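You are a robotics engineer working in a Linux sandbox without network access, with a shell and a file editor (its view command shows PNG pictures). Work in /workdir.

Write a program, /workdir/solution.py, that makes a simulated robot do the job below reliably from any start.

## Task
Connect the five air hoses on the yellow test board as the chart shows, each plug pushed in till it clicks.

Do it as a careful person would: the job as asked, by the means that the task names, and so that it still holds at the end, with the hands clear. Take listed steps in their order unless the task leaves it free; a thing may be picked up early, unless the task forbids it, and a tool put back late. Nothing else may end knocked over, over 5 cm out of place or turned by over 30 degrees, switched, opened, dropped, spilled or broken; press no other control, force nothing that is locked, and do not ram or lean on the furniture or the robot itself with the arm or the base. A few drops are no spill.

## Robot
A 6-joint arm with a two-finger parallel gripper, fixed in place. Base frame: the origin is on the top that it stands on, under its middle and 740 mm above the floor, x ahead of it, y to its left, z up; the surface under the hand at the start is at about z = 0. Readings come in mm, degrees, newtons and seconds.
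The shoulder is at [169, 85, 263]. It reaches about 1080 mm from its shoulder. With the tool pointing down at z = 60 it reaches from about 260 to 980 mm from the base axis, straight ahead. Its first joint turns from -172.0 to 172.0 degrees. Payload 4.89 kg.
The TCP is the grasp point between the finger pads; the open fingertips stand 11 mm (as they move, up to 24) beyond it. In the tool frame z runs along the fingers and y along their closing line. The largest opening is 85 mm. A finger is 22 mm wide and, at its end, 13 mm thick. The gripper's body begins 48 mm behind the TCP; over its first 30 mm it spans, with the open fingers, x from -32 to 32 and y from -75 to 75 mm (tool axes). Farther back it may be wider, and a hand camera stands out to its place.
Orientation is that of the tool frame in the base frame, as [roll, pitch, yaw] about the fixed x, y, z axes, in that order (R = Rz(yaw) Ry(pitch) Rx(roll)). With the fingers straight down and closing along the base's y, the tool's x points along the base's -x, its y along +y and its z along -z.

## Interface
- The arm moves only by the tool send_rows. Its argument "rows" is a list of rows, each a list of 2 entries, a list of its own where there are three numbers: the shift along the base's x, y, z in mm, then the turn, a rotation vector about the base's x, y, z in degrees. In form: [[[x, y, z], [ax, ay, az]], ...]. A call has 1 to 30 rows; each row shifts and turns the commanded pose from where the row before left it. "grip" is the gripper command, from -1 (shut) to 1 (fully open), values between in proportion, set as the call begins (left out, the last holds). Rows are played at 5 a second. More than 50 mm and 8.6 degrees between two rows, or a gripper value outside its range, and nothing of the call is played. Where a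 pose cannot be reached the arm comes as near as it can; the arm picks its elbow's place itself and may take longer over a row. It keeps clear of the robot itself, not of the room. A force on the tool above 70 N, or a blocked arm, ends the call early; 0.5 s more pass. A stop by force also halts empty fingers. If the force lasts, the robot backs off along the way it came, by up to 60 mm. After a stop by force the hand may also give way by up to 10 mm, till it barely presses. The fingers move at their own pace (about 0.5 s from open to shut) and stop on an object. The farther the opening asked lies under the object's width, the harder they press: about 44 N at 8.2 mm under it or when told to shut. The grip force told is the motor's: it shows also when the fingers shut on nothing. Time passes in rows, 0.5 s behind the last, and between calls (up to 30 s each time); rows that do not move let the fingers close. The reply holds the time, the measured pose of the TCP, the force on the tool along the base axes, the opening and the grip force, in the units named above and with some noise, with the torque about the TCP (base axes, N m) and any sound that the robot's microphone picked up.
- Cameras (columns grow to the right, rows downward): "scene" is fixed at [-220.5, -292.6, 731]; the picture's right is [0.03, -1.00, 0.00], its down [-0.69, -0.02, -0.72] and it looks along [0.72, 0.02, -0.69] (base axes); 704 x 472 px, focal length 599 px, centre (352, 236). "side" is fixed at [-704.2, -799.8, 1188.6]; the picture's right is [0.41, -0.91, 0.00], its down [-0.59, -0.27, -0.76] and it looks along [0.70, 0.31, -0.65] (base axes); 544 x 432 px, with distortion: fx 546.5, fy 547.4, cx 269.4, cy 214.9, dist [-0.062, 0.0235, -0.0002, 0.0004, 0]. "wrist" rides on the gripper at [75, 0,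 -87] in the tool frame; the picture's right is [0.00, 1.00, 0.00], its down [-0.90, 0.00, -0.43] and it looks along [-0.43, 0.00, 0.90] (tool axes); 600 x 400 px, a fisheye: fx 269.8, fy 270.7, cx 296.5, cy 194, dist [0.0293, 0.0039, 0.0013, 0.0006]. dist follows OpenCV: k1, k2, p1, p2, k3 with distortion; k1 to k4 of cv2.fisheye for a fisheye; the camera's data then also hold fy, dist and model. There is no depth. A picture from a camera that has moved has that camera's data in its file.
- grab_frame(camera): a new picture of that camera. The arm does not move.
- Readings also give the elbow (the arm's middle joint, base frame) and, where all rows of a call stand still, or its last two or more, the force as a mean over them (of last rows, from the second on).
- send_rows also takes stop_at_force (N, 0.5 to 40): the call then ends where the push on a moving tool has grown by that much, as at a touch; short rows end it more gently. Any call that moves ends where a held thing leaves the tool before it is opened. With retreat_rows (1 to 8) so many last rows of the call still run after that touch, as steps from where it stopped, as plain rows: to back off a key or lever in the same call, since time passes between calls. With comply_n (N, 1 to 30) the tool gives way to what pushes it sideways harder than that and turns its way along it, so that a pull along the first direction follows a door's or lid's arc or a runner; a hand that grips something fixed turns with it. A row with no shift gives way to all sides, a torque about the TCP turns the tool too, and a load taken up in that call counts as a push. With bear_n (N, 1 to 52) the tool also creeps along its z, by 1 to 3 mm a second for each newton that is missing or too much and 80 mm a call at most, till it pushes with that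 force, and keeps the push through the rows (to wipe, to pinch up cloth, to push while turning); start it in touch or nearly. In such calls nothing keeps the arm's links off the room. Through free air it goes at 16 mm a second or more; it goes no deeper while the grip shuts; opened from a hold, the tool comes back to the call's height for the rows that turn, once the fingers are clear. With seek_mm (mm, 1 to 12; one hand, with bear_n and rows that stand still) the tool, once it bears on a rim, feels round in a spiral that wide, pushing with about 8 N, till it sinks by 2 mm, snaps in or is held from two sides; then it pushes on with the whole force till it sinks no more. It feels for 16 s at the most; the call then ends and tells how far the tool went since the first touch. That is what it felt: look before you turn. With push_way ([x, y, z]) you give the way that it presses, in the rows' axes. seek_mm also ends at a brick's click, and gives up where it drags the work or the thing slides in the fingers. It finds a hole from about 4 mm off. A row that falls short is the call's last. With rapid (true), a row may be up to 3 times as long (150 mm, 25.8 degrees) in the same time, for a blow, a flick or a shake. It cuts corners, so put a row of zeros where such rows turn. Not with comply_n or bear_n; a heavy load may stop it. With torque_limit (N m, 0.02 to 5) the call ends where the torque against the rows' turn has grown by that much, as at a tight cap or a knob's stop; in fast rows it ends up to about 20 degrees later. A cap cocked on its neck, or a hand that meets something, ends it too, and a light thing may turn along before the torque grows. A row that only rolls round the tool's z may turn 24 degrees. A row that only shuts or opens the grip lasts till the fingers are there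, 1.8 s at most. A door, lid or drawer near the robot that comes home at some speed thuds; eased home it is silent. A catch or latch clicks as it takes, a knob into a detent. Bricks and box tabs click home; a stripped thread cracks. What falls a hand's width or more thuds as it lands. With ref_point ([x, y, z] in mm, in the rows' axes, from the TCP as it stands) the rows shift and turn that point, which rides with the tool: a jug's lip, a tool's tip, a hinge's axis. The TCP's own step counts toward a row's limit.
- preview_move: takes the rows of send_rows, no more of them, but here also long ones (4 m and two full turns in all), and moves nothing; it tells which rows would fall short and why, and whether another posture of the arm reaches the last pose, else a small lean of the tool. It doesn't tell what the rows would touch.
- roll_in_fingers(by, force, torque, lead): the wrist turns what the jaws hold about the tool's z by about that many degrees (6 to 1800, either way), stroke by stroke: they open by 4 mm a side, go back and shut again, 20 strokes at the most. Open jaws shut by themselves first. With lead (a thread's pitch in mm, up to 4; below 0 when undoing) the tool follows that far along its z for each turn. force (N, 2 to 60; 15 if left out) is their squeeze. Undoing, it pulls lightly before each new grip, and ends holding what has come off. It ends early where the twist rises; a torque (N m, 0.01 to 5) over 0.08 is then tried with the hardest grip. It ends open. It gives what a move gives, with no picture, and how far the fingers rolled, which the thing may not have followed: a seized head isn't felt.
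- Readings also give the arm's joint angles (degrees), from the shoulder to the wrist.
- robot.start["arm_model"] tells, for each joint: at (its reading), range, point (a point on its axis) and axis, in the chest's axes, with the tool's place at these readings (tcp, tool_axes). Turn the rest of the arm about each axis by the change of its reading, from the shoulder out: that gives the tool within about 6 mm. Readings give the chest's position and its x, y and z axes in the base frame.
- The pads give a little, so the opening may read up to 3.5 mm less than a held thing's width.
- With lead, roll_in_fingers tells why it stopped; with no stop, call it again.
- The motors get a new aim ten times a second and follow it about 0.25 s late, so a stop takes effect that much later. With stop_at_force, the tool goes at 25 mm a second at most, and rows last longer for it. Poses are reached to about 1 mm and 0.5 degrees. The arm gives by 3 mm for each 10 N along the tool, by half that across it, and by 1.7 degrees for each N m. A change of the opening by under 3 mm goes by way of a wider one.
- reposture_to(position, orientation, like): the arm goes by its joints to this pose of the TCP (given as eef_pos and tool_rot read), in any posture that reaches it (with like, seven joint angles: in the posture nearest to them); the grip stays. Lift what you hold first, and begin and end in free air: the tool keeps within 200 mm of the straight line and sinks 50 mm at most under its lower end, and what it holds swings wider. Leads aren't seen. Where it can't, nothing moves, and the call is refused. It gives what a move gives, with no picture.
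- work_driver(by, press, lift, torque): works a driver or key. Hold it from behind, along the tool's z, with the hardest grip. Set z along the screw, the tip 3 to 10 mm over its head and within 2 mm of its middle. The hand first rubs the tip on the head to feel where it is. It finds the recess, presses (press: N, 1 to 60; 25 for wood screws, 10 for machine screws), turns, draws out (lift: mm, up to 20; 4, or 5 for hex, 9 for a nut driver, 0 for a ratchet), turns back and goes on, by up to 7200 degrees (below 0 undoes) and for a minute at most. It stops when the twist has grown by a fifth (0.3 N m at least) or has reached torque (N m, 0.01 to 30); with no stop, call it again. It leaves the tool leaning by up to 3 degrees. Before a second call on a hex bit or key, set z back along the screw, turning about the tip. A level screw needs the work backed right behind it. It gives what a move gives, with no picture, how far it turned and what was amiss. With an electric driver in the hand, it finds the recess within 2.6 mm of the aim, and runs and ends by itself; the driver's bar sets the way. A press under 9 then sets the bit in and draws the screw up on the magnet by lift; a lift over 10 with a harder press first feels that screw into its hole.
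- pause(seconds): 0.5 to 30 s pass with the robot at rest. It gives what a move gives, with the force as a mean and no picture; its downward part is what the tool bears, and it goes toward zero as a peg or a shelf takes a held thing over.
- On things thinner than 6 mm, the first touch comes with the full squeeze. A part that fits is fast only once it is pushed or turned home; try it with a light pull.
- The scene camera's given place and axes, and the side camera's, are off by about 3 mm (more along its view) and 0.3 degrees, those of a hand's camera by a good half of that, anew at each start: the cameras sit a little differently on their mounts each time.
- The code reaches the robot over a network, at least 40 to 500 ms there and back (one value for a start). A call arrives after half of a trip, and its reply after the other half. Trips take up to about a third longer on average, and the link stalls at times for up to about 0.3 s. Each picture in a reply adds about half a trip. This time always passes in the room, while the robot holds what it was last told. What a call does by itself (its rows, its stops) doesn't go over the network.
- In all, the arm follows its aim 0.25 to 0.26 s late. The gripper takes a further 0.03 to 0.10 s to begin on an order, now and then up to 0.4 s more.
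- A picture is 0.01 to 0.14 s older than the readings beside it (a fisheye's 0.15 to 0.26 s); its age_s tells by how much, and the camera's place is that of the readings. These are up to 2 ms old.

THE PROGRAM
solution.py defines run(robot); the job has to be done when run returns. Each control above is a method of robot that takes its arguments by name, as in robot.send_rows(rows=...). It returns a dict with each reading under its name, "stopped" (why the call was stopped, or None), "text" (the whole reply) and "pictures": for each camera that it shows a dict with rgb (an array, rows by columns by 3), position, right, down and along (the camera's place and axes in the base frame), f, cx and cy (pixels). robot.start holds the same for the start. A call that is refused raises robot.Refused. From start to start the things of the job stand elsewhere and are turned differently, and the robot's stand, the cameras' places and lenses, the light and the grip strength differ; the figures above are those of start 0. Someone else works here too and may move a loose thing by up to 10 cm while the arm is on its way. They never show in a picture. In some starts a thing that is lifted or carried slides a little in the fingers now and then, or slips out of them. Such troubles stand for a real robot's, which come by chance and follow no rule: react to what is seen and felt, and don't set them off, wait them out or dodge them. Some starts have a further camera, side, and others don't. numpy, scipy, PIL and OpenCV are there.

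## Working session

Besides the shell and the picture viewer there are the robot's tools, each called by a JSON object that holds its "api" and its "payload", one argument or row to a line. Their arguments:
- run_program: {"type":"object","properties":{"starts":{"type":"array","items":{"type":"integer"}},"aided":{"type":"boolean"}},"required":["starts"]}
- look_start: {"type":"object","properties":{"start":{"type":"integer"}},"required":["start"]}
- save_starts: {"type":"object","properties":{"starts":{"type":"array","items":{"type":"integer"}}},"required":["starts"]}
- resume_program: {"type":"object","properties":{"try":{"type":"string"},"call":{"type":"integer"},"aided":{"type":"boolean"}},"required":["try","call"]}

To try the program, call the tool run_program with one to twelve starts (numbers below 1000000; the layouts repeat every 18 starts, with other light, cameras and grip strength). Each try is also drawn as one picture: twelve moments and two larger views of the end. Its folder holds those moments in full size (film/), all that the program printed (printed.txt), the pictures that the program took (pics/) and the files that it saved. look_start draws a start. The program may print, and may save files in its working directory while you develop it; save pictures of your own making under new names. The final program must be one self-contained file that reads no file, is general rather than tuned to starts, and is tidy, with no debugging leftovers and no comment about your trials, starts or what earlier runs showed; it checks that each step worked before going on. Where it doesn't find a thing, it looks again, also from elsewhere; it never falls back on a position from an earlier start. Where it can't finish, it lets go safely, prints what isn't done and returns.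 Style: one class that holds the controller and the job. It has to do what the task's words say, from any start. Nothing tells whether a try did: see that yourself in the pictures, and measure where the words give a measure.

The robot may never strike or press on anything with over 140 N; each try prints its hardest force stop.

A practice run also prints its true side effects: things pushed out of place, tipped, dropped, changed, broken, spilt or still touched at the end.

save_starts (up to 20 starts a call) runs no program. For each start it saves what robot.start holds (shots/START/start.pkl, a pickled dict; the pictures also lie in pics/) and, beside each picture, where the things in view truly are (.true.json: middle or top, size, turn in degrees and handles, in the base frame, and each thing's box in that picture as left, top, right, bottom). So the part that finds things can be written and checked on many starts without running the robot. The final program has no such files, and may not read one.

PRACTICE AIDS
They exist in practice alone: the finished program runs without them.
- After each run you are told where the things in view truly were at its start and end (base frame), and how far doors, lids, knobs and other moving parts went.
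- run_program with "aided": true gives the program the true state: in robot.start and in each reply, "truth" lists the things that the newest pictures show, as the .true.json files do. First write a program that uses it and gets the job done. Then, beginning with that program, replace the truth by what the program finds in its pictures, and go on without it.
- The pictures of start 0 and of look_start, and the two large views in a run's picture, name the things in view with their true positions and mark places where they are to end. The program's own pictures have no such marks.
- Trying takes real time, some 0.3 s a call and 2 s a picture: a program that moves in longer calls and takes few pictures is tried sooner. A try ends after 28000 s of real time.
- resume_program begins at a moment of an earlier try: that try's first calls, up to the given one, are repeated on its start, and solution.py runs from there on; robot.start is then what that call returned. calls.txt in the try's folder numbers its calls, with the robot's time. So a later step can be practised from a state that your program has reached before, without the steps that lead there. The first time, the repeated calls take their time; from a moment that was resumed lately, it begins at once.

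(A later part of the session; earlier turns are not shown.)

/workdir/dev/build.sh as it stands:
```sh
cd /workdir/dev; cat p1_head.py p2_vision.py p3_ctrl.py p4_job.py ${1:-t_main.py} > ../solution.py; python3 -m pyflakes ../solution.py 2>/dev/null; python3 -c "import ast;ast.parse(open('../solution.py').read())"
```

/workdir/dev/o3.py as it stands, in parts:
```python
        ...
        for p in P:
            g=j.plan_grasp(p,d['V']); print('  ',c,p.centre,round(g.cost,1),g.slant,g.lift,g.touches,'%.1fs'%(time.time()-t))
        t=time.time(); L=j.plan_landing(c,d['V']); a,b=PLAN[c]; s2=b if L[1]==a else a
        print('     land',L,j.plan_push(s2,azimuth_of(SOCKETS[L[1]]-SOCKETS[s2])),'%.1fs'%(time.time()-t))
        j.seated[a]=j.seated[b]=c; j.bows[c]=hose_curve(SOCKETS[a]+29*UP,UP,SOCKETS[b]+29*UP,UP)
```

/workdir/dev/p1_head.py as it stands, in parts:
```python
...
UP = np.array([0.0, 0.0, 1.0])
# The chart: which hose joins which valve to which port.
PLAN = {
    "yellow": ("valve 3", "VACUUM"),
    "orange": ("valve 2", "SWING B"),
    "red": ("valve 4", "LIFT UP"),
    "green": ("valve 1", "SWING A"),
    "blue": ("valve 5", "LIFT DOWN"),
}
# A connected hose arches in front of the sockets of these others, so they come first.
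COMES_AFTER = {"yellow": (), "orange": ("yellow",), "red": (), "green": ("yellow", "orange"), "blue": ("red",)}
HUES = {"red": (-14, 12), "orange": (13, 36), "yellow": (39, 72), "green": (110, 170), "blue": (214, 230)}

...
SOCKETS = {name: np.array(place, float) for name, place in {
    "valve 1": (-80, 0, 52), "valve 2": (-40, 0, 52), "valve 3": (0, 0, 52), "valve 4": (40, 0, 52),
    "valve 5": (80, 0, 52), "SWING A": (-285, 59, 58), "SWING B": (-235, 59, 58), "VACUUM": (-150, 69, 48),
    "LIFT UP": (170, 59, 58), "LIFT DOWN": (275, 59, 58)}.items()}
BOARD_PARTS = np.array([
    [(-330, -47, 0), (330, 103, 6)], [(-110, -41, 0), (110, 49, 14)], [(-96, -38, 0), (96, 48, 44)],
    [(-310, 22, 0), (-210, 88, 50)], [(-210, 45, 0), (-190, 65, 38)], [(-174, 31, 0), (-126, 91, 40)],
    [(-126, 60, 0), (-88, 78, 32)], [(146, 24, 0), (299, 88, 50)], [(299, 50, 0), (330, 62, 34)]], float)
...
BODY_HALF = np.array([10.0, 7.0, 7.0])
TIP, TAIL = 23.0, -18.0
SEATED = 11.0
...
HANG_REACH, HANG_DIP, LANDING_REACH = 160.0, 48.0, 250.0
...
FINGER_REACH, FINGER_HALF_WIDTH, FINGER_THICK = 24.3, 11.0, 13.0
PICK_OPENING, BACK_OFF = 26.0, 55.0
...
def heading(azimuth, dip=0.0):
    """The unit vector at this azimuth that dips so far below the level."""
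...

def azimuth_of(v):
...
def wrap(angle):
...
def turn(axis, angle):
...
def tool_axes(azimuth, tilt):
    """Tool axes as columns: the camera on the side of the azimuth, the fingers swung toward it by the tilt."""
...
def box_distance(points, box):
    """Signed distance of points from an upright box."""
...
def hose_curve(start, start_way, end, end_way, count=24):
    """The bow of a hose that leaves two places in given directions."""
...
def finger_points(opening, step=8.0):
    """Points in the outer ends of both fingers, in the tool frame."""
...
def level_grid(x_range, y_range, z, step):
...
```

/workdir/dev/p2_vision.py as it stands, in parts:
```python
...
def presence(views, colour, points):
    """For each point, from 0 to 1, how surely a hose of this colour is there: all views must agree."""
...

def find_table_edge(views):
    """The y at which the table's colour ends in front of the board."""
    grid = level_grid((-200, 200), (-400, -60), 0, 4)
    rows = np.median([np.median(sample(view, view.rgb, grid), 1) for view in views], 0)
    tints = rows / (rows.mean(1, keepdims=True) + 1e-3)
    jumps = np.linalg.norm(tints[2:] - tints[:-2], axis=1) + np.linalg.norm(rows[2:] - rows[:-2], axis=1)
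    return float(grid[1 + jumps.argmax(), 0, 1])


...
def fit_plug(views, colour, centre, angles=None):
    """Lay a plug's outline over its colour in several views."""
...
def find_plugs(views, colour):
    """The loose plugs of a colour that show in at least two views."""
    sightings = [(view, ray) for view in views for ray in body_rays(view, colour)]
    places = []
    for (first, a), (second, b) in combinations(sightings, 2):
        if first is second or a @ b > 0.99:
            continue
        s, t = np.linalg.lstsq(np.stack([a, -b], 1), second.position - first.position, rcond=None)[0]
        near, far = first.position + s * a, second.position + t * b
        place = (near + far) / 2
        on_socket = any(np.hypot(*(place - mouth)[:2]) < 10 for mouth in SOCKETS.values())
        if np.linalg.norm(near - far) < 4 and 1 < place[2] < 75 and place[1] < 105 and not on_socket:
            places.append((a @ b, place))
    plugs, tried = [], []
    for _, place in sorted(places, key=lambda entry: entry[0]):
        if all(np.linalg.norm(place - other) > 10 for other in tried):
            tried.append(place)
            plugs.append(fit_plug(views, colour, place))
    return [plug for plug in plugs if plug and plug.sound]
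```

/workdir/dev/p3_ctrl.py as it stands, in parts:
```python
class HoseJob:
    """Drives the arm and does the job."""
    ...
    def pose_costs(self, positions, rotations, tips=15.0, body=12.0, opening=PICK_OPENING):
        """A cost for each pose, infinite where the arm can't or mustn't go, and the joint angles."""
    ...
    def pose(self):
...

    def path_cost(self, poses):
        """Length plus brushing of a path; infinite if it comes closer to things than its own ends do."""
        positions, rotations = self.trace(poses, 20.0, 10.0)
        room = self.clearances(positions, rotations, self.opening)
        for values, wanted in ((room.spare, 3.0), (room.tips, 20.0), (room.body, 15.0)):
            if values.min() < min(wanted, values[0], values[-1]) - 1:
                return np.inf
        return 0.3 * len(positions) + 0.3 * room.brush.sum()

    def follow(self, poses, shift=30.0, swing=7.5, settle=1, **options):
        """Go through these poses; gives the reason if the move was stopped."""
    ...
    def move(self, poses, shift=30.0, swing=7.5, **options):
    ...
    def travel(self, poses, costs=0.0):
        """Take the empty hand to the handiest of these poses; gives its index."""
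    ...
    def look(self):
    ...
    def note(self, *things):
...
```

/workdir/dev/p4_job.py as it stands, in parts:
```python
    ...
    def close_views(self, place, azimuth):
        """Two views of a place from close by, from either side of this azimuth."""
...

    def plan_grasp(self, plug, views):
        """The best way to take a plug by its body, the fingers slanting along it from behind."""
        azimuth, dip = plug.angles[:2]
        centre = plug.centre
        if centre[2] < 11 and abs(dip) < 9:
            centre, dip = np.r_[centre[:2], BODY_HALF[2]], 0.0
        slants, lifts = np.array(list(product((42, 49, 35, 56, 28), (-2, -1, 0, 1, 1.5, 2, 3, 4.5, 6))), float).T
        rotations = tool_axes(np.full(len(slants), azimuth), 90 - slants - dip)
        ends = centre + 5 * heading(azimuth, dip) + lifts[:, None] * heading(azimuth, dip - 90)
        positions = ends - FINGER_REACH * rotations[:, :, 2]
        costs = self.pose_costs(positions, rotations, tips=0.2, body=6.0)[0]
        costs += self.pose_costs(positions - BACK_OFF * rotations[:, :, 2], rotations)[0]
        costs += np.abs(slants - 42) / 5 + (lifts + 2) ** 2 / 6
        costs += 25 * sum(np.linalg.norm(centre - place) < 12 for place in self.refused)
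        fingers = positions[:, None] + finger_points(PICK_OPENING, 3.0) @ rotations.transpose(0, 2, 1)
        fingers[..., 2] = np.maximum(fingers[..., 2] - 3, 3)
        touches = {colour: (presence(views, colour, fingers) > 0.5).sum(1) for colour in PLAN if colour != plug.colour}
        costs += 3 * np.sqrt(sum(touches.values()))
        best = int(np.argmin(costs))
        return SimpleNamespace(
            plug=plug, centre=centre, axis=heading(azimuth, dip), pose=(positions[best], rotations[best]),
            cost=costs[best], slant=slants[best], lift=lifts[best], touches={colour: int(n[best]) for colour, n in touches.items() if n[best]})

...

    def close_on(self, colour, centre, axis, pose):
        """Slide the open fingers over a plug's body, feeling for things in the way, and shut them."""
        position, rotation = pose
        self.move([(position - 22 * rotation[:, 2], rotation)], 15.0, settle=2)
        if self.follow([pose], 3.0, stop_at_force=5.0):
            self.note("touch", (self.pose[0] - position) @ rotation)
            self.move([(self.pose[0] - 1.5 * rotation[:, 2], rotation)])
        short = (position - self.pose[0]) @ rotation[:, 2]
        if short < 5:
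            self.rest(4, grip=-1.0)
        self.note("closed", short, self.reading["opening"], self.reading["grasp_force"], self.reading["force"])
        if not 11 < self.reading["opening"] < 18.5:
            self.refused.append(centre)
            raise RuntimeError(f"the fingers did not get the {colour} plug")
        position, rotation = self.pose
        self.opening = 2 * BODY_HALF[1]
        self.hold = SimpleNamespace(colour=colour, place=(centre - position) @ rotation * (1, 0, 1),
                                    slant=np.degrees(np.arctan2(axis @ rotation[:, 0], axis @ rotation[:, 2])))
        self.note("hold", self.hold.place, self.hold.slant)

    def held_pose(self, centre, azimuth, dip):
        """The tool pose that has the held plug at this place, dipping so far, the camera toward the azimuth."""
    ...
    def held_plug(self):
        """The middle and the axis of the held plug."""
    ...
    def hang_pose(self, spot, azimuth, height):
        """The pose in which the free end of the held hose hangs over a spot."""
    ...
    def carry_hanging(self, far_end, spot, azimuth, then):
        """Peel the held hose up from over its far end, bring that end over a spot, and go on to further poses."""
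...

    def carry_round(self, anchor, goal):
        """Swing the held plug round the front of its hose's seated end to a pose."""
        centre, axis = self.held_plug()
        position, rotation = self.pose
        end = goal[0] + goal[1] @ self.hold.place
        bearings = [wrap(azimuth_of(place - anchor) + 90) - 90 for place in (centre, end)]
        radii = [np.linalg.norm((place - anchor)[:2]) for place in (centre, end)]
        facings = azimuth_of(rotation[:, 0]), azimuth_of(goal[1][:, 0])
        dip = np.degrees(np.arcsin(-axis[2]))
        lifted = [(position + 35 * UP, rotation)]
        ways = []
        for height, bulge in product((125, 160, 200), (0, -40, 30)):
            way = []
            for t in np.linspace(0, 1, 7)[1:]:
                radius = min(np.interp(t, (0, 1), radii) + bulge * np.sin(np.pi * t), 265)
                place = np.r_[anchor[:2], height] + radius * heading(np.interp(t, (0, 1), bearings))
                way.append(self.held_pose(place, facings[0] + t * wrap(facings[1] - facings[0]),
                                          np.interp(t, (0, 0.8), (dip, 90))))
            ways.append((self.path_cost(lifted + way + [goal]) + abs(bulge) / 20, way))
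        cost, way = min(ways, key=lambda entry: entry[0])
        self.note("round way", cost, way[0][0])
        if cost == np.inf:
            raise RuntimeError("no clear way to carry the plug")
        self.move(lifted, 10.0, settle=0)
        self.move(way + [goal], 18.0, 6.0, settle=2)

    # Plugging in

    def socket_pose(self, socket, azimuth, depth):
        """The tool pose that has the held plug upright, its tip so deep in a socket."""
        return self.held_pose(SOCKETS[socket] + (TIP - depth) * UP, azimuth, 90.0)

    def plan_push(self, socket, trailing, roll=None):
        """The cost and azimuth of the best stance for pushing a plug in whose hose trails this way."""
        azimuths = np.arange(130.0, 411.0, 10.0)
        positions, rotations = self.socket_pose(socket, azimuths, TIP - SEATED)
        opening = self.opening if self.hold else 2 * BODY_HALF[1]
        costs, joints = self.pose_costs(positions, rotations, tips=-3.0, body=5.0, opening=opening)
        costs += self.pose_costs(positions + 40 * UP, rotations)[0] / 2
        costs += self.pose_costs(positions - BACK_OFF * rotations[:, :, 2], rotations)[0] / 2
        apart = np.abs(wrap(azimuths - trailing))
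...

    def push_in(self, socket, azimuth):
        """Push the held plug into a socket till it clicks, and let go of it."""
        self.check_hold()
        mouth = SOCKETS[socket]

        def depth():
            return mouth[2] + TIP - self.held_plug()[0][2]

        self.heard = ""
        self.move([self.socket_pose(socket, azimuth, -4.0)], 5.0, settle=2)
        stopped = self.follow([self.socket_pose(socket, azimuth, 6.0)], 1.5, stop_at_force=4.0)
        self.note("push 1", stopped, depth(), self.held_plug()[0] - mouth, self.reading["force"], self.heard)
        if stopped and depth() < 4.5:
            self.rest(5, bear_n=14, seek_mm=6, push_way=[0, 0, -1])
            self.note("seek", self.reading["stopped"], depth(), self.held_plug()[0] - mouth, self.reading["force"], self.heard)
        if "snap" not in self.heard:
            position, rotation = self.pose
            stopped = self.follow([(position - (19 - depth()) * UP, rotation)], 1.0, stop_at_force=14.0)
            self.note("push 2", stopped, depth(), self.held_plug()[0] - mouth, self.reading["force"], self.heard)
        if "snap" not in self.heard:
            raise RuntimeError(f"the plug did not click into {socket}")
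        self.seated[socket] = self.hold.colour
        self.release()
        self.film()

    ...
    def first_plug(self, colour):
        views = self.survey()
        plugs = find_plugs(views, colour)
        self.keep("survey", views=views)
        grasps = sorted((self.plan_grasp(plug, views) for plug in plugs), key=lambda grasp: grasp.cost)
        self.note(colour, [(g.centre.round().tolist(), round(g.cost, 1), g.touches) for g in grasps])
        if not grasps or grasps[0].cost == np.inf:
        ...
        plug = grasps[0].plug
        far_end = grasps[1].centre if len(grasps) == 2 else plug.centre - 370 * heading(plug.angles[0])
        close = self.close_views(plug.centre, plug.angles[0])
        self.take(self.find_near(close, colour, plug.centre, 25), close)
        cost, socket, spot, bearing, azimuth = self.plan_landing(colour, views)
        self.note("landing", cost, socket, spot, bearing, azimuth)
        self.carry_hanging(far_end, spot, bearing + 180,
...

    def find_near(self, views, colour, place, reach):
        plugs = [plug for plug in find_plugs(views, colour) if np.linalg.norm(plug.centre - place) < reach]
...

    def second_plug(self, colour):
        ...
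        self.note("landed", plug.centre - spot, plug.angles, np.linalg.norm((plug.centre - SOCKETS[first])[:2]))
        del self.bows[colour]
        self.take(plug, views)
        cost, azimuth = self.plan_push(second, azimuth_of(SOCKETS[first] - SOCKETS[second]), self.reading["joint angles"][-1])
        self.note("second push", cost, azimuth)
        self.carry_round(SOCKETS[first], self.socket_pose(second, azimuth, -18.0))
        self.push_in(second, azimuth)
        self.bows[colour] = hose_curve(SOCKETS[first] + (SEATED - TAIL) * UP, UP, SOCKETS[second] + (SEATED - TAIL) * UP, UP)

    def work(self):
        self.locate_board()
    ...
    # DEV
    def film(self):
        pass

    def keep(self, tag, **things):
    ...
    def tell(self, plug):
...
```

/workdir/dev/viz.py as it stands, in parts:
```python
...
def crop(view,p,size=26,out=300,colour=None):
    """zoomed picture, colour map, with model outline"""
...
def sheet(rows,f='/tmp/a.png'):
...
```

```bash
cd /workdir/dev; python3 - <<'E'
s=open('p1_head.py').read()
old=s[s.index("PLAN = {"):s.index("HUES =")]
new='''PLAN = {
    "yellow": ("valve 3", "VACUUM"),
    "green": ("valve 1", "SWING A"),
    "orange": ("valve 2", "SWING B"),
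    "red": ("valve 4", "LIFT UP"),
    "blue": ("valve 5", "LIFT DOWN"),
}
# A connected hose is in the hand's way at the sockets of these others, so they come first.
COMES_AFTER = {"yellow": (), "green": ("yellow",), "orange": ("yellow", "green"), "red": (), "blue": ("red",)}
'''
s=s.replace(old,new)
open('p1_head.py','w').write(s)

s=open('p2_vision.py').read()
s=s.replace('''        on_socket = any(np.hypot(*(place - mouth)[:2]) < 10 for mouth in SOCKETS.values())
        if np.linalg.norm(near - far) < 4 and 1 < place[2] < 75 and place[1] < 105 and not on_socket:''','''        fixed = (any(np.hypot(*(place - mouth)[:2]) < 10 for mouth in SOCKETS.values())
                 or box_distance(place, BOARD_PARTS.transpose(1, 0, 2)).min() < 2)
        if np.linalg.norm(near - far) < 4 and 1 < place[2] < 75 and place[1] < 105 and not fixed:''')
s=s.replace('''def find_table_edge(views):''','''def touched_volume(views, colour, centre, points):
    """For each set of points near a place: how many lie in, or just over, a hose of this colour."""
    step, low = 2.0, np.r_[centre[:2] - 44, max(centre[2] - 20, 3)]
    shape = np.array([45, 45, 20])
    taken = presence(views, colour, low + step * np.indices(shape).transpose(1, 2, 3, 0)) > 0.5
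    cells = np.clip(np.round((points - 2 * UP - low) / step).astype(int), 0, shape - 1)
    return taken[cells[..., 0], cells[..., 1], cells[..., 2]].sum(-1)


def find_table_edge(views):''')
open('p2_vision.py','w').write(s)

s=open('p4_job.py').read()
old=s[s.index("    def plan_grasp"):s.index("    def close_on")]
new='''    def grasp_choices(self, centre, azimuth, dip, stances):
        """Ways to take a plug by its body, the fingers slanting along it from behind, and what they cost."""
        slants, lifts, skews = np.array(list(product(
            (42, 49, 35, 56), (-2, 0, 1, 1.5, 2, 3, 4.5, 6), (0, 8, -8, 16, -16))), float).T
        axes = heading(azimuth + skews, dip)
        rotations = tool_axes(azimuth + skews, 90 - slants - dip)
        ends = centre + 5 * axes + lifts[:, None] * heading(azimuth + skews, dip - 90)
        positions = ends - FINGER_REACH * rotations[:, :, 2]
        costs, joints = self.pose_costs(positions, rotations, tips=0.2, body=6.0)
        costs += self.pose_costs(positions - BACK_OFF * rotations[:, :, 2], rotations)[0] / 2
        costs += np.abs(slants - 42) / 5 + (lifts + 2) ** 2 / 6 + (skews / 6) ** 2
        if stances:
            costs += self.with_roll(stances, joints[:, 5]).min(1)
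        return costs, positions, rotations, axes

    def plan_grasp(self, plug, views, stances=None):
        """The best way to take a plug that keeps the fingers off the other hoses."""
        azimuth, dip = plug.angles[:2]
        centre = plug.centre
        if centre[2] < 11.5 and abs(dip) < 9:
            centre, dip = np.r_[centre[:2], BODY_HALF[2]], 0.0
        costs, positions, rotations, axes = self.grasp_choices(centre, azimuth, dip, stances)
        costs += 25 * sum(np.linalg.norm(centre - place) < 12 for place in self.refused)
        fingers = positions[:, None] + finger_points(PICK_OPENING, 3.0) @ rotations.transpose(0, 2, 1)
        touches = {other: touched_volume(views, other, centre, fingers) for other in PLAN if other != plug.colour}
        costs += 3 * np.sqrt(sum(touches.values()))
        best = int(np.argmin(costs))
        return SimpleNamespace(plug=plug, centre=centre, axis=axes[best], pose=(positions[best], rotations[best]),
                               cost=costs[best], touches={other: int(n[best]) for other, n in touches.items() if n[best]})

    def take(self, plug, views, stances=None):
        """Grasp a plug that these close views show, after a last look on the way in."""
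        grasp = self.plan_grasp(plug, views, stances)
        if grasp.cost == np.inf:
            self.refused.append(plug.centre)
            raise RuntimeError(f"the {plug.colour} plug can't be reached")
        position, rotation = grasp.pose
        self.travel([(position - BACK_OFF * rotation[:, 2], rotation)])
        views = views + [self.look()]
        again = fit_plug(views, plug.colour, plug.centre, plug.angles)
        self.tell(plug); self.tell(again)
        self.keep("take", plug=again, views=views)
        if not again or not again.sound or np.linalg.norm(again.centre - plug.centre) > 5:
            self.refused.append(plug.centre)
            raise RuntimeError(f"the {plug.colour} plug is not where it was seen")
        again = self.plan_grasp(again, views, stances)
        if again.cost < np.inf and (again.pose[1] * rotation).sum() > 2.8 and self.path_cost([self.pose, (again.pose[0] - BACK_OFF * again.pose[1][:, 2], again.pose[1])]) < 5:
            grasp = again
        self.note("grasp", grasp is again, grasp.cost, grasp.touches)
        self.close_on(plug.colour, grasp.centre, grasp.axis, grasp.pose)

'''
s=s.replace(old,new)

old=s[s.index("    def carry_round"):s.index("    def push_in")]
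new='''    def carry_round(self, anchor, goal):
        """Swing the held plug round the front of its hose's seated end to a pose."""
        centre, axis = self.held_plug()
        position, rotation = self.pose
        end = goal[0] + goal[1] @ self.hold.place
        bearings = [wrap(azimuth_of(place - anchor) + 90) - 90 for place in (centre, end)]
        radii = [np.linalg.norm((place - anchor)[:2]) for place in (centre, end)]
        facings = azimuth_of(rotation[:, 0]), azimuth_of(goal[1][:, 0])
        dip = np.degrees(np.arcsin(-axis[2]))
        lifted = [(position + 35 * UP, rotation)]
        ways = []
        for height, bulge, veer in product((125, 170), (0, -40, 30), (0, 20, -20, 40, -40)):
            way = []
            for t in np.linspace(0, 1, 7)[1:]:
                radius = min(np.interp(t, (0, 1), radii) + bulge * np.sin(np.pi * t), 260)
                place = np.r_[anchor[:2], height] + radius * heading(np.interp(t, (0, 1), bearings))
                facing = facings[0] + t * wrap(facings[1] - facings[0]) + veer * np.sqrt(abs(np.sin(np.pi * t)))
                way.append(self.held_pose(place, facing, np.interp(t, (0, 0.8), (dip, 90))))
            cost = self.path_cost(lifted + way + [goal], most_roll=220)
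            ways.append((cost + abs(bulge) / 20 + abs(veer) / 10, way))
        cost, way = min(ways, key=lambda entry: entry[0])
        self.note("round way", cost, way[0][0])
        if cost == np.inf:
            raise RuntimeError("no clear way to carry the plug")
        self.move(lifted, 10.0, settle=0)
        self.move(way + [goal], 18.0, 6.0, settle=2)

    # Plugging in

    def socket_pose(self, socket, azimuth, depth):
        """The tool pose that has the held plug upright, its tip so deep in a socket."""
        return self.held_pose(SOCKETS[socket] + (TIP - depth) * UP, azimuth, 90.0)

    def stances(self, socket):
        """The sides from which the hand may push a plug into a socket, with their costs and wrist rolls."""
        azimuths = np.arange(130.0, 411.0, 10.0)
        positions, rotations = self.socket_pose(socket, azimuths, TIP - SEATED)
        costs, joints = self.pose_costs(positions, rotations, tips=-3.0, body=4.0, opening=2 * BODY_HALF[1])
        costs += self.pose_costs(positions + 40 * UP, rotations, tips=8.0)[0] / 2
        costs += self.pose_costs(positions - BACK_OFF * rotations[:, :, 2], rotations, tips=8.0)[0] / 2
        return SimpleNamespace(azimuths=azimuths, costs=costs + np.abs(azimuths - 270) / 30, rolls=joints[:, 5])

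    @staticmethod
    def clear_of(stances, trailing):
        """The stances, dearer where the hand would be in the way of a hose that trails in this direction."""
        apart = np.abs(wrap(stances.azimuths - trailing))
        return SimpleNamespace(**{**vars(stances), "costs": stances.costs + np.maximum(85 - apart, 0) ** 2 / 200})

    @staticmethod
    def with_roll(stances, rolls):
        """For each of these wrist rolls, the costs of the stances if the hose is not to wind round the hand."""
        return stances.costs + np.maximum(np.abs(stances.rolls - np.asarray(rolls)[:, None]) - 120, 0)

    def second_stances(self, first, second):
        return self.clear_of(self.stances(second), azimuth_of(SOCKETS[first] - SOCKETS[second]))

    def plan_landing(self, colour, views):
        """Which socket gets the first plug, and where and how the other plug is set down to await its turn."""
        plans = []
        for first, second in (PLAN[colour], PLAN[colour][::-1]):
            stances, later = self.stances(first), self.second_stances(first, second)
            for bearing in np.arange(195.0, 346.0, 10.0):
                spot = SOCKETS[first] * (1, 1, 0) + LANDING_REACH * heading(bearing)
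                if not self.table_edge + 60 < spot[1] < -95:
                    continue
                swings = np.array([0.0, 30, -30, 55, -55])
                hang_costs, joints = self.pose_costs(*zip(*[self.hang_pose(spot, bearing + 180 + swing, height)
                                                            for height in (310, 255) for swing in swings]))
                costs = self.with_roll(self.clear_of(stances, bearing), joints[:len(swings), 5])
                costs += (hang_costs.reshape(2, -1).sum(0) + np.abs(swings) / 25)[:, None]
                swing, stance = np.unravel_index(costs.argmin(), costs.shape)
                cost = costs.min() + max(self.table_edge + 100 - spot[1], 0) / 10
                if cost == np.inf:
                    continue
                for stray, further in ((0, 0), (8, 25), (-8, 25)):
                    place = SOCKETS[first] * (1, 1, 0) + (LANDING_REACH + further) * heading(bearing + stray) + 18 * UP
                    cost += min(self.grasp_choices(place, bearing + stray, 42.0, later)[0].min(), 150) / 3
                around = level_grid((-36, 37), (-36, 37), 4, 3) + spot
                cost += 20 * sum(presence(views, other, around).mean() for other in PLAN if other != colour)
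                plans.append(SimpleNamespace(cost=cost, socket=first, spot=spot, bearing=bearing,
                                             facing=bearing + 180 + swings[swing], azimuth=stances.azimuths[stance]))
        if not plans:
            raise RuntimeError(f"the sockets of the {colour} hose can't be reached")
        return min(plans, key=lambda plan: plan.cost)

'''
s=s.replace(old,new)
old=s[s.index("        cost, socket, spot, bearing, azimuth = self.plan_landing"):s.index("    def find_near")]
new='''        plan = self.plan_landing(colour, views)
        self.note("landing", *vars(plan).values())
        self.carry_hanging(far_end, plan.spot, plan.facing, [
            self.hang_pose(plan.spot, plan.facing, 255), self.socket_pose(plan.socket, plan.azimuth, -45.0),
            self.socket_pose(plan.socket, plan.azimuth, -18.0)])
        self.landings[colour] = plan.spot, plan.bearing
        self.bows[colour] = hose_curve(SOCKETS[plan.socket] + (SEATED - TAIL) * UP, UP, plan.spot + 30 * UP,
                                       -heading(plan.bearing, 42))
        self.push_in(plan.socket, plan.azimuth)

'''
s=s.replace(old,new)
old=s[s.index("        del self.bows[colour]"):s.index('        self.carry_round(SOCKETS[first]')]
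new='''        del self.bows[colour]
        self.take(plug, views, self.second_stances(first, second))
        stances = self.second_stances(first, second)
        costs = self.with_roll(stances, self.reading["joint angles"][-1:])[0]
        azimuth = stances.azimuths[costs.argmin()]
        self.note("second push", costs.min(), azimuth)
        if costs.min() > 100:
            raise RuntimeError(f"{second} can't be reached with this grasp")
'''
s=s.replace(old,new)
open('p4_job.py','w').write(s)

s=open('p3_ctrl.py').read()
s=s.replace("    def path_cost(self, poses):","    def path_cost(self, poses, most_roll=np.inf):")
s=s.replace('''                return np.inf
        return 0.3''','''                return np.inf
        if np.abs(np.diff(room.joints[:, 5])).sum() > most_roll:
            return np.inf
        return 0.3''')
open('p3_ctrl.py','w').write(s)
s=open('o3.py').read()
s=s.replace("g.slant,g.lift,","")
s=s.replace("""s2=b if L[1]==a else a
        print('     land',L,j.plan_push(s2,azimuth_of(SOCKETS[L[1]]-SOCKETS[s2])),'%.1fs'%(time.time()-t))""","""s2=b if L.socket==a else a; S=j.second_stances(L.socket,s2)
        print('     land',round(L.cost,1),*list(vars(L).values())[1:],'second',S.costs.min().round(1),S.azimuths[S.costs.argmin()],'%.1fs'%(time.time()-t))""")
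open('o3.py','w').write(s)
E
sh build.sh; python3 o3.py ../runs/009_start* | sed 's/np.float64//g'
```

```text
0 edge -300.0
   yellow [  91.5 -179.9   10.8] 35.6 {'blue': 112} 0.2s
   yellow [-285.3 -190.7   10. ] 2.0 {} 0.5s
     land 4.3 valve 3 [-204.8 -143.4    0. ] 215.0 395.0 360.0 second 0.8 260.0 3.7s
   green [ 142.1 -117.2   10.8] 6.5 {} 0.2s
   green [-221.5  -33.3   18.7] 3.1 {} 0.4s
     land 11.2 SWING A [-349.7 -182.5    0. ] 255.0 405.0 330.0 second 0.3 260.0 4.6s
   orange [-128.6 -227.2   10.4] 15.5 {'blue': 20} 0.2s
   orange [ 247.7 -203.1   10. ] 2.0 {} 0.5s
     land 32.2 valve 2 [ 136.8 -176.8    0. ] 315.0 525.0 270.0 second 12.0 260.0 5.7s
   red [-146.6 -165.5    8.9] 36.8 {'yellow': 80, 'blue': 1} 0.2s
   red [211.7 -65.4   9.8] 35.5 {} 0.4s
     land 4.0 valve 4 [-164.8 -143.4    0. ] 215.0 395.0 360.0 second 0.7 290.0 8.0s
   blue [ 175.6 -195.6    9.5] 29.3 {'orange': 72} 0.2s
   blue [-200.3 -198.5   11.8] 22.3 {'yellow': 52} 0.5s
     land 8.4 LIFT DOWN [ 451.8 -117.8    0. ] 315.0 495.0 240.0 second 1.5 290.0 7.9s
2 edge -296.0
   yellow [  69.9 -177.7    9.4] 9.2 {} 0.2s
   yellow [-287.2  -57.4    8.5] 16.4 {} 0.4s
     land 3.3 valve 3 [ 176.8 -176.8    0. ] 315.0 495.0 230.0 second 1.7 260.0 3.7s
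   green [ -73.5 -126.4   15.7] 37.7 {'yellow': 18, 'orange': 5, 'red': 63} 0.2s
     land 20.4 valve 1 [  96.8 -176.8    0. ] 315.0 525.0 240.0 second 16.1 300.0 4.5s
   orange [211.5 -98.2   9.5] 32.1 {'blue': 79} 0.2s
     land 17.0 valve 2 [ 164.8 -143.4    0. ] 325.0 535.0 270.0 second 5.3 280.0 5.3s
   red [149.1 -56.    8.3] 95.6 {} 0.2s
   red [-183.3 -203.7    8.7] 2.0 {} 0.5s
     land 2.3 LIFT UP [ 346.8 -117.8    0. ] 315.0 495.0 230.0 second 1.0 300.0 6.9s
   blue [-95.5 -54.8  15.3] inf {'orange': 3} 0.3s
   blue [ 266.2 -143.2    8.7] 17.5 {} 0.6s
     land 8.4 LIFT DOWN [ 418.4 -145.8    0. ] 305.0 485.0 230.0 second 1.3 300.0 7.5s
4 edge -300.0
   yellow [ 140.  -102.9   19.3] 26.9 {'red': 11} 0.3s
   yellow [-236.2 -126.     6.6] 2.0 {} 0.5s
     land 2.5 valve 3 [ 226.6 -105.7    0. ] 335.0 515.0 250.0 second 0.8 260.0 4.5s
   green [ 147.2 -166.     8.7] 27.1 {'orange': 31, 'red': 2} 0.3s
   green [-221.   -80.3    7.8] 2.2 {} 0.5s
     land 2.0 valve 1 [ 124.8 -143.4    0. ] 325.0 505.0 240.0 second 0.3 260.0 5.7s
   orange [ -72.7 -254.5    7.9] 55.0 {'blue': 291} 0.3s
   orange [ 295.3 -164.7    7.3] 2.1 {} 0.6s
     land 12.9 valve 2 [ 186.6 -105.7    0. ] 335.0 545.0 270.0 second 3.8 270.0 6.8s
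   red [ 168.8 -152.9    8.5] 29.7 {'green': 44} 0.3s
     land 11.2 LIFT UP [ 191.8 -190.     0. ] 275.0 485.0 220.0 second 1.0 300.0 8.7s
   blue [-222.6 -179.6    8. ] 2.0 {} 0.3s
     land 18.4 valve 5 [-146.6 -105.7    0. ] 205.0 330.0 300.0 second 7.8 260.0 7.9s
```

```bash
cd /workdir/dev; python3 - <<'E'
s=open('p4_job.py').read()
old=s[s.index("    def plan_landing"):s.index("    def push_in")]
new='''    def plan_first_push(self, socket, bearing, stances):
        """For a hose that is to trail on this bearing: how to set its free end down and then stand at the socket."""
        spot = SOCKETS[socket] * (1, 1, 0) + LANDING_REACH * heading(bearing)
        swings = np.array([0.0, 30, -30, 55, -55])
        hang_costs, joints = self.pose_costs(*zip(*[self.hang_pose(spot, bearing + 180 + swing, height)
                                                    for height in (310, 255) for swing in swings]))
        costs = self.with_roll(self.clear_of(stances, bearing), joints[:len(swings), 5])
        costs += (hang_costs.reshape(2, -1).sum(0) + np.abs(swings) / 25)[:, None]
        swing, stance = np.unravel_index(costs.argmin(), costs.shape)
        return SimpleNamespace(cost=costs.min(), socket=socket, spot=spot, bearing=bearing,
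                               facing=bearing + 180 + swings[swing], azimuth=stances.azimuths[stance])

    def plan_landing(self, colour, views):
        """Which socket gets the first plug, and where the other plug is set down to await its turn."""
        plans = []
        for first, second in (PLAN[colour], PLAN[colour][::-1]):
            stances, later = self.stances(first), self.second_stances(first, second)
            for bearing in np.arange(195.0, 346.0, 10.0):
                plan = self.plan_first_push(first, bearing, stances)
                if plan.cost == np.inf or not self.table_edge + 60 < plan.spot[1] < -95:
                    continue
                for stray, further in ((0, 0), (8, 25), (-8, 25)):
                    place = SOCKETS[first] * (1, 1, 0) + (LANDING_REACH + further) * heading(bearing + stray) + 18 * UP
                    plan.cost += min(self.grasp_choices(place, bearing + stray, 42.0, later)[0].min(), 150) / 3
                around = level_grid((-36, 37), (-36, 37), 4, 3) + plan.spot
                plan.cost += 20 * sum(presence(views, other, around).mean() for other in PLAN if other != colour)
                plan.cost += max(self.table_edge + 100 - plan.spot[1], 0) / 10
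                plans.append(plan)
        if not plans:
            raise RuntimeError(f"the sockets of the {colour} hose can't be reached")
        return min(plans, key=lambda plan: plan.cost)

'''
s=s.replace(old,new)
s=s.replace('''        close = self.close_views(plug.centre, plug.angles[0])
        self.take(self.find_near(close, colour, plug.centre, 25), close)
        plan = self.plan_landing(colour, views)
''','''        plan = self.plan_landing(colour, views)
        close = self.close_views(plug.centre, plug.angles[0])
        self.take(self.find_near(close, colour, plug.centre, 25), close)
        plan = self.plan_first_push(plan.socket, plan.bearing, self.stances(plan.socket))
''')
s=s.replace('''    def film(self):
        pass
''','''    def film(self):
        self.robot.grab_frame(camera="scene")
''')
open('p4_job.py','w').write(s)
E
sh build.sh
```

```text
(no output)
```

{"api": "run_program", "payload": {
  "starts": [1,3,10],
  "aided": true
}}

```text
start 1: the program crashed; ended at 106 s after 49 calls; force stops 0; side effects: none; picture: runs/010_start1/film.png
truly, at the start (base frame, mm): green air hose middle [436.0, -244.0, 4.0]; green hose plug middle [245.0, -237.0, 7.0], turned -179.0 degrees; green hose plug middle [627.0, -252.0, 7.0], turned 175.0 degrees; orange air hose middle [557.0, -361.0, 4.0]; orange hose plug middle [366.0, -364.0, 7.0], turned 175.0 degrees; orange hose plug middle [748.0, -355.0, 7.0], turned -178.0 degrees; yellow air hose middle [471.0, -287.0, 4.0]; yellow hose plug middle [280.0, -289.0, 7.0], turned 174.0 degrees; yellow hose plug middle [662.0, -285.0, 7.0], turned 176.0 degrees; red air hose middle [505.0, -222.0, 4.0]; red hose plug middle [317.0, -187.0, 7.0], turned 170.0 degrees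; red hose plug middle [695.0, -232.0, 7.0], turned 176.0 degrees; blue air hose middle [424.0, -328.0, 4.0]; blue hose plug middle [237.0, -360.0, 7.0], turned -149.0 degrees; blue hose plug middle [615.0, -324.0, 7.0], turned 152.0 degrees; air plan chart middle [431.0, 107.0, 133.0], turned 10.0 degrees
truly, at the end (base frame, mm): green air hose middle [436.0, -244.0, 4.0]; green hose plug middle [245.0, -237.0, 7.0], turned -179.0 degrees; green hose plug middle [627.0, -252.0, 7.0], turned 175.0 degrees; orange air hose middle [557.0, -361.0, 4.0]; orange hose plug middle [366.0, -364.0, 7.0], turned 175.0 degrees; orange hose plug middle [748.0, -355.0, 7.0], turned -178.0 degrees; yellow air hose middle [364.0, -191.0, 99.0]; yellow hose plug middle [480.0, -129.0, 61.0], turned -180.0 degrees; yellow hose plug middle [239.0, -288.0, 13.0], turned -114.0 degrees; red air hose middle [505.0, -222.0, 4.0]; red hose plug middle [317.0, -187.0, 7.0], turned 170.0 degrees; red hose plug middle [695.0, -232.0, 7.0], turned 176.0 degrees; blue air hose middle [417.0, -340.0, 4.0]; blue hose plug middle [229.0, -374.0, 7.0], turned -155.0 degrees; blue hose plug middle [607.0, -320.0, 7.0], turned 163.0 degrees; air plan chart middle [458.0, 104.0, 133.0], turned 10.0 degrees
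[22] calibration 30 0.07 [479.83, -128.66, 0.4] 0.02 [-0.8, 0.17, -0.34, 0.04, -0.04, 0.01]
[36] edge -300.0
[36] yellow [([-198.0, -159.0, 7.0], np.float64(2.0), {}), ([181.0, -155.0, 7.0], np.float64(2.9), {})]
[53]  plug [-197.7, -159.7, 6.9] [180.0, -1.0, 9.0] [0.16, 0.12] 0.24 1.0 true off [-0.3, 0.6, -0.3, 0.2, -0.7]
[53]  plug [-197.9, -159.8, 6.9] [180.0, -1.0, 7.0] [0.16, 0.13, 0.13] 0.26 1.0 true off [-0.5, 0.5, -0.3, -0.3, -0.7]
[53] grasp True 2.04 {}
[60] closed 0.27 14.4 22.8 [0.5, 0.0, -0.2]
[60] hold [-3.86, 0.0, 21.81] 42.2
[60] landing 3.0 valve 3 [-176.78, -176.78, 0.0] 225.0 405.0 360.0
[60] hang way 15.64 8 [16.84, -157.29, 366.79] [-60.86, -60.86, 366.79]
[79]  plug [-0.2, -0.6, 93.2] [0.0, 90.0, 0.0] [] 0.0 0.0 true off [-0.9, 0.3, 0.4, -0.1, 6.3]
[83] push 1 stopped in row 6: the force on the tool changed by as much as was asked; the commanded pose now lies on the row's line, as far along as the tool got 0.93 [-0.56, 0.28, 22.07] [-0.8, -1.0, 0.6]   
[87] seek stopped in row 5: it sank and bears again, or is held from two sides; the commanded pose is now the measured one 12.3 [0.19, -0.51, 10.7] [-1.2, 0.6, 0.6]    snap
[102] landed [-47.85, 4.95, 14.39] [231.72, 35.18, -11.37] 282.81
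[105]  plug [-224.6, -171.8, 14.4] [232.0, 35.0, -11.0] [0.11, 0.11] 0.37 1.0 true off [-1.3, -20.5, -1.3, -5.5, -0.3]
[105]  plug [-224.7, -172.0, 14.4] [232.0, 35.0, -3.0] [0.13, 0.19, 0.43] 0.03 0.6666667 true off [-1.5, -20.6, -1.4, -5.6, -0.4]
Traceback (most recent call last):
  File "solution.py", line 1091, in run
    HoseJob(robot).work()
    ~~~~~~~~~~~~~~~~~~~^^
  File "solution.py", line 1059, in work
    self.second_plug(colour)
    ~~~~~~~~~~~~~~~~^^^^^^^^
  File "solution.py", line 1044, in second_plug
    self.take(plug, views, self.second_stances(first, second))
    ~~~~~~~~~^^^^^^^^^^^^^^^^^^^^^^^^^^^^^^^^^^^^^^^^^^^^^^^^^
  File "solution.py", line 807, in take
    raise RuntimeError(f"the {plug.colour} plug is not where it was seen")
RuntimeError: the yellow plug is not where it was seen

start 3: the program crashed; ended at 114 s after 53 calls; force stops 0; side effects: yellow hose b is still touched; picture: runs/010_start3/film.png
truly, at the start (base frame, mm): green air hose middle [130.0, 473.0, 5.0]; green hose plug middle [144.0, 283.0, 7.0], turned -96.0 degrees; green hose plug middle [105.0, 662.0, 14.0], turned -64.0 degrees; orange air hose middle [277.0, 543.0, 4.0]; orange hose plug middle [278.0, 351.0, 7.0], turned -96.0 degrees; orange hose plug middle [275.0, 733.0, 7.0], turned -94.0 degrees; yellow air hose middle [188.0, 523.0, 7.0]; yellow hose plug middle [187.0, 333.0, 7.0], turned -74.0 degrees; yellow hose plug middle [215.0, 712.0, 7.0], turned 79.0 degrees; red air hose middle [96.0, 571.0, 4.0]; red hose plug middle [85.0, 380.0, 7.0], turned -73.0 degrees; red hose plug middle [104.0, 762.0, 7.0], turned -112.0 degrees; blue air hose middle [187.0, 577.0, 4.0]; blue hose plug middle [221.0, 389.0, 7.0], turned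 -77.0 degrees; blue hose plug middle [135.0, 760.0, 7.0], turned -81.0 degrees; air plan chart middle [-242.0, 438.0, 133.0], turned 98.0 degrees
truly, at the end (base frame, mm): green air hose middle [130.0, 473.0, 5.0]; green hose plug middle [144.0, 283.0, 7.0], turned -96.0 degrees; green hose plug middle [105.0, 662.0, 14.0], turned -64.0 degrees; orange air hose middle [277.0, 543.0, 4.0]; orange hose plug middle [278.0, 351.0, 7.0], turned -94.0 degrees; orange hose plug middle [275.0, 733.0, 7.0], turned -92.0 degrees; yellow air hose middle [71.0, 592.0, 107.0]; yellow hose plug middle [29.0, 480.0, 61.0], turned 130.0 degrees; yellow hose plug middle [152.0, 719.0, 16.0], turned 12.0 degrees; red air hose middle [96.0, 571.0, 4.0]; red hose plug middle [85.0, 380.0, 7.0], turned -73.0 degrees; red hose plug middle [104.0, 762.0, 7.0], turned -112.0 degrees; blue air hose middle [186.0, 577.0, 4.0]; blue hose plug middle [221.0, 389.0, 7.0], turned -78.0 degrees; blue hose plug middle [133.0, 760.0, 7.0], turned -79.0 degrees
.9, 479.76, -0.39] 89.94 [0.55, -1.13, 2.77, 0.06, 0.19, -0.06]
[38] edge -312.0
[38] yellow [([-144.0, -157.0, 10.0], np.float64(2.1), {}), ([231.0, -186.0, 7.0], np.float64(3.8), {})]
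[55]  plug [-144.2, -157.7, 8.9] [184.0, -2.0, 9.0] [0.15, 0.15] 0.26 1.0 true off [-0.2, -0.6, -1.6, 1.8, -1.8]
[55]  plug [-144.4, -157.6, 8.9] [184.0, -2.0, 7.0] [0.15, 0.15, 0.11] 0.28 1.0 true off [-0.3, -0.5, -1.6, 1.9, -1.7]
[55] grasp True 2.04 {}
[62] touch [0.17, 0.45, 0.44]
[64] closed 1.0 14.1 36.7 [0.4, 0.7, -0.3]
[64] hold [-4.68, -0.0, 22.51] 41.8
[64] landing 1.67 valve 3 [143.39, -204.79, 0.0] 305.0 485.0 220.0
[64] hang way 13.5 5 [66.8, -172.94, 367.52] [48.98, -69.95, 367.52]
[82]  plug [0.3, 1.6, 94.0] [-141.0, 90.0, 0.0] [] 0.0 0.0 true off [-0.9, 0.6, 0.5, 2.5, 2.0]
[86] push 1 stopped in row 5: the force on the tool changed by as much as was asked; the commanded pose now lies on the row's line, as far along as the tool got -0.2 [-0.8, -0.25, 23.2] [0.4, -0.6, -1.0]   
[91] seek stopped in row 5: it sank and bears again, or is held from two sides; the commanded pose is now the measured one 11.51 [0.64, 1.18, 11.49] [0.4, 0.5, 0.7]    snap
[103] landed [95.7, 84.16, 18.68] [314.81, 41.91, 12.38] 267.8
[107]  plug [239.1, -120.6, 18.7] [315.0, 42.0, 12.0] [0.15, 0.15] 0.39 1.0 true off [-0.7, 1.4, -1.5, 2.3, -2.2]
[107]  plug [239.1, -120.7, 18.7] [315.0, 42.0, 7.0] [0.16, 0.16, 0.14] 0.21 1.0 true off [-0.7, 1.5, -1.5, 2.3, -2.0]
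[107] grasp True 10.16 {'blue': 4}
[114] closed 1.86 19.0 36.9 [-0.4, 0.0, 0.7]
Traceback (most recent call last):
  File "solution.py", line 1091, in run
    HoseJob(robot).work()
    ~~~~~~~~~~~~~~~~~~~^^
  File "solution.py", line 1059, in work
    self.second_plug(colour)
    ~~~~~~~~~~~~~~~~^^^^^^^^
  File "solution.py", line 1044, in second_plug
    self.take(plug, views, self.second_stances(first, second))
    ~~~~~~~~~^^^^^^^^^^^^^^^^^^^^^^^^^^^^^^^^^^^^^^^^^^^^^^^^^
  File "solution.py", line 812, in take
    self.close_on(plug.colour, grasp.centre, grasp.axis, grasp.pose)
    ~~~~~~~~~~~~~^^^^^^^^^^^^^^^^^^^^^^^^^^^^^^^^^^^^^^^^^^^^^^^^^^^
  File "solution.py", line 827, in close_on
    raise RuntimeError(f"the fingers did not get the {colour} plug")
RuntimeError: the fingers did not get the yellow plug

start 10: the program crashed; ended at 108 s after 52 calls; force stops 0; side effects: yellow hose b is still touched; picture: runs/010_start10/film.png
truly, at the start (base frame, mm): green air hose middle [705.0, 12.0, 4.0]; green hose plug middle [514.0, 7.0, 7.0], turned -174.0 degrees; green hose plug middle [896.0, 14.0, 7.0], turned 177.0 degrees; orange air hose middle [858.0, -94.0, 4.0]; orange hose plug middle [672.0, -55.0, 7.0], turned 154.0 degrees; orange hose plug middle [1047.0, -99.0, 7.0], turned -168.0 degrees; yellow air hose middle [761.0, -24.0, 4.0]; yellow hose plug middle [570.0, -19.0, 7.0], turned -173.0 degrees; yellow hose plug middle [952.0, -30.0, 7.0], turned 177.0 degrees; red air hose middle [862.0, -8.0, 6.0]; red hose plug middle [672.0, -32.0, 8.0], turned 10.0 degrees; red hose plug middle [1052.0, 7.0, 7.0], turned 175.0 degrees; blue air hose middle [756.0, -150.0, 4.0]; blue hose plug middle [565.0, -164.0, 7.0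], turned -165.0 degrees; blue hose plug middle [946.0, -138.0, 7.0], turned 173.0 degrees; air plan chart middle [900.0, 286.0, 133.0], turned 3.0 degrees
truly, at the end (base frame, mm): green air hose middle [705.0, 12.0, 4.0]; green hose plug middle [514.0, 7.0, 7.0], turned -173.0 degrees; green hose plug middle [896.0, 14.0, 7.0], turned 177.0 degrees; orange air hose middle [857.0, -85.0, 4.0]; orange hose plug middle [668.0, -58.0, 7.0], turned 162.0 degrees; orange hose plug middle [1047.0, -101.0, 7.0], turned -172.0 degrees; yellow air hose middle [710.0, 52.0, 107.0]; yellow hose plug middle [630.0, 140.0, 57.0], turned 28.0 degrees; yellow hose plug middle [789.0, -78.0, 17.0], turned -126.0 degrees; red air hose middle [879.0, -36.0, 8.0]; red hose plug middle [688.0, -45.0, 7.0], turned -88.0 degrees; red hose plug middle [1068.0, -12.0, 7.0], turned 98.0 degrees; blue air hose middle [755.0, -152.0, 4.0]; blue hose plug middle [565.0, -164.0, 7.0], turned -170.0 degrees; blue hose plug middle [946.0, -138.0, 7.0], turned 169.0 degrees; air plan chart middle [900.0, 286.0, 133.0], turned 3.0 degrees
 71.34, 0.02] 0.05 [0.99, -1.09, -2.08, 0.13, -0.11, -0.01]
[33] edge -300.0
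[33] yellow [([-209.0, -90.0, 7.0], np.float64(26.7), {'green': 58}), ([170.0, -101.0, 7.0], np.float64(33.8), {'red': 69})]
[50]  plug [-207.6, -89.9, 7.9] [180.0, -1.0, 1.0] [0.15, 0.14] 0.46 1.0 true off [0.6, 0.3, -1.0, 0.0, -0.9]
[50]  plug [-207.7, -89.9, 8.0] [180.0, -1.0, 3.0] [0.16, 0.15, 0.12] 0.49 1.0 true off [0.5, 0.2, -1.1, -0.2, -1.0]
[50] grasp True 8.06 {'green': 2}
[58] closed -0.28 14.5 34.8 [-0.2, -0.2, 0.6]
[58] hold [-4.94, -0.0, 21.32] 42.2
[58] landing 4.83 VACUUM [-85.3, -172.48, 0.0] 285.0 465.0 210.0
[58] hang way 14.7 5 [5.0, -96.0, 366.31] [-128.0, -13.09, 366.31]
[75]  plug [-148.2, 68.7, 90.2] [-151.0, 90.0, 0.0] [] 0.0 0.0 true off [1.7, 0.6, 0.8, 2.6, 1.5]
[79] push 1 stopped in row 7: the force on the tool changed by as much as was asked; the commanded pose now lies on the row's line, as far along as the tool got 3.16 [-0.21, 0.44, 19.84] [-1.1, 0.8, -2.3]   
[86] seek stopped in row 5: it sank and bears again, or is held from two sides; the commanded pose is now the measured one 10.13 [-1.05, 0.42, 12.87] [0.4, 0.3, -0.2]    snap
[96] landed [92.25, 24.59, 18.86] [292.35, 44.92, -38.28] 267.72
[100]  plug [7.0, -147.9, 18.9] [292.0, 45.0, -38.0] [0.11, 0.14] 0.45 1.0 true off [-0.9, -0.3, 0.4, -1.0, 1.9]
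[100]  plug [7.1, -147.9, 18.8] [293.0, 45.0, -40.0] [0.1, 0.14, 0.12] 0.49 1.0 true off [-1.0, -0.4, 0.4, -1.3, 1.8]
[100] grasp True 15.67 {'orange': 14}
[108] closed 1.22 19.7 34.6 [-0.8, 0.2, -0.4]
Traceback (most recent call last):
  File "solution.py", line 1091, in run
    HoseJob(robot).work()
    ~~~~~~~~~~~~~~~~~~~^^
  File "solution.py", line 1059, in work
    self.second_plug(colour)
    ~~~~~~~~~~~~~~~~^^^^^^^^
  File "solution.py", line 1044, in second_plug
    self.take(plug, views, self.second_stances(first, second))
    ~~~~~~~~~^^^^^^^^^^^^^^^^^^^^^^^^^^^^^^^^^^^^^^^^^^^^^^^^^
  File "solution.py", line 812, in take
    self.close_on(plug.colour, grasp.centre, grasp.axis, grasp.pose)
    ~~~~~~~~~~~~~^^^^^^^^^^^^^^^^^^^^^^^^^^^^^^^^^^^^^^^^^^^^^^^^^^^
  File "solution.py", line 827, in close_on
    raise RuntimeError(f"the fingers did not get the {colour} plug")
RuntimeError: the fingers did not get the yellow plug
```

```bash
cd /workdir/dev; cat >> viz.py <<'E'
import pickle,gzip,glob
def load(f):
    things,state=pickle.load(gzip.open(f))
    for v in things.get('views',[]):
        v.rgb=(v.rgb*(state['balance']/255)).astype(np.float32); v.free=v.free.astype(np.float32)
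    return SimpleNamespace(**things),state
def bgr(v): return np.clip(v.rgb[...,::-1]*255,0,255).astype(np.uint8)
def job(state,n):
    st=pickle.load(open(f'/workdir/shots/{n%18}/start.pkl','rb'))
    j=HoseJob(SimpleNamespace(start=st)); vars(j).update(state); return j
np.set_printoptions(precision=2,suppress=True,linewidth=200)
E
python3 - <<'E'
from viz import *
rows=[]
for n in (1,3,10):
    f=sorted(glob.glob(f'../runs/010_start{n}/k*take.pkl'))[-1]; t,s=load(f)
    rows.append([crop(v,t.plug,out=280)[0] for v in t.views]+[cv2.resize(bgr(t.views[2]),(420,280))]+[cv2.resize(cv2.imread(sorted(glob.glob(f'../runs/010_start{n}/pics/*scene.png'))[-1]),(418,280),interpolation=cv2.INTER_AREA)])
    for r in (-30,0,30):
        p=fit_plug(t.views,'yellow',t.plug.centre,np.r_[t.plug.angles[:2],r]); print(n,r,p.centre,p.angles,np.array(p.errors),p.grow)
sheet(rows)
E
```

```text
1 -30 [-224.73 -171.98   14.36] [231.84  35.03  -2.56] [0.13 0.19 0.43] 0.03623617398981096
1 0 [-224.75 -171.94   14.33] [231.74  35.16  -2.54] [0.13 0.19 0.42] 0.04170066486541304
1 30 [-224.74 -172.     14.35] [231.88  35.05  -2.5 ] [0.13 0.19 0.42] 0.03402115139064023
3 -30 [ 239.36 -120.14   18.32] [317.24  43.01 -68.45] [0.14 0.16 0.21] 0.31127033647488017
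3 0 [ 239.12 -120.72   18.7 ] [314.92  41.96   7.16] [0.16 0.16 0.14] 0.2031841320634625
3 30 [ 239.15 -120.39   18.52] [315.99  42.83  15.77] [0.15 0.16 0.19] 0.2750828420521647
10 -30 [   7.06 -147.89   18.76] [292.73  44.8  -39.56] [0.1  0.14 0.12] 0.49409041854993024
10 0 [   7.1  -147.89   18.68] [292.84  44.91  48.26] [0.11 0.14 0.12] 0.4789684073615217
10 30 [   7.1  -147.9    18.68] [292.83  44.9   48.34] [0.11 0.14 0.12] 0.4796486744402339
```

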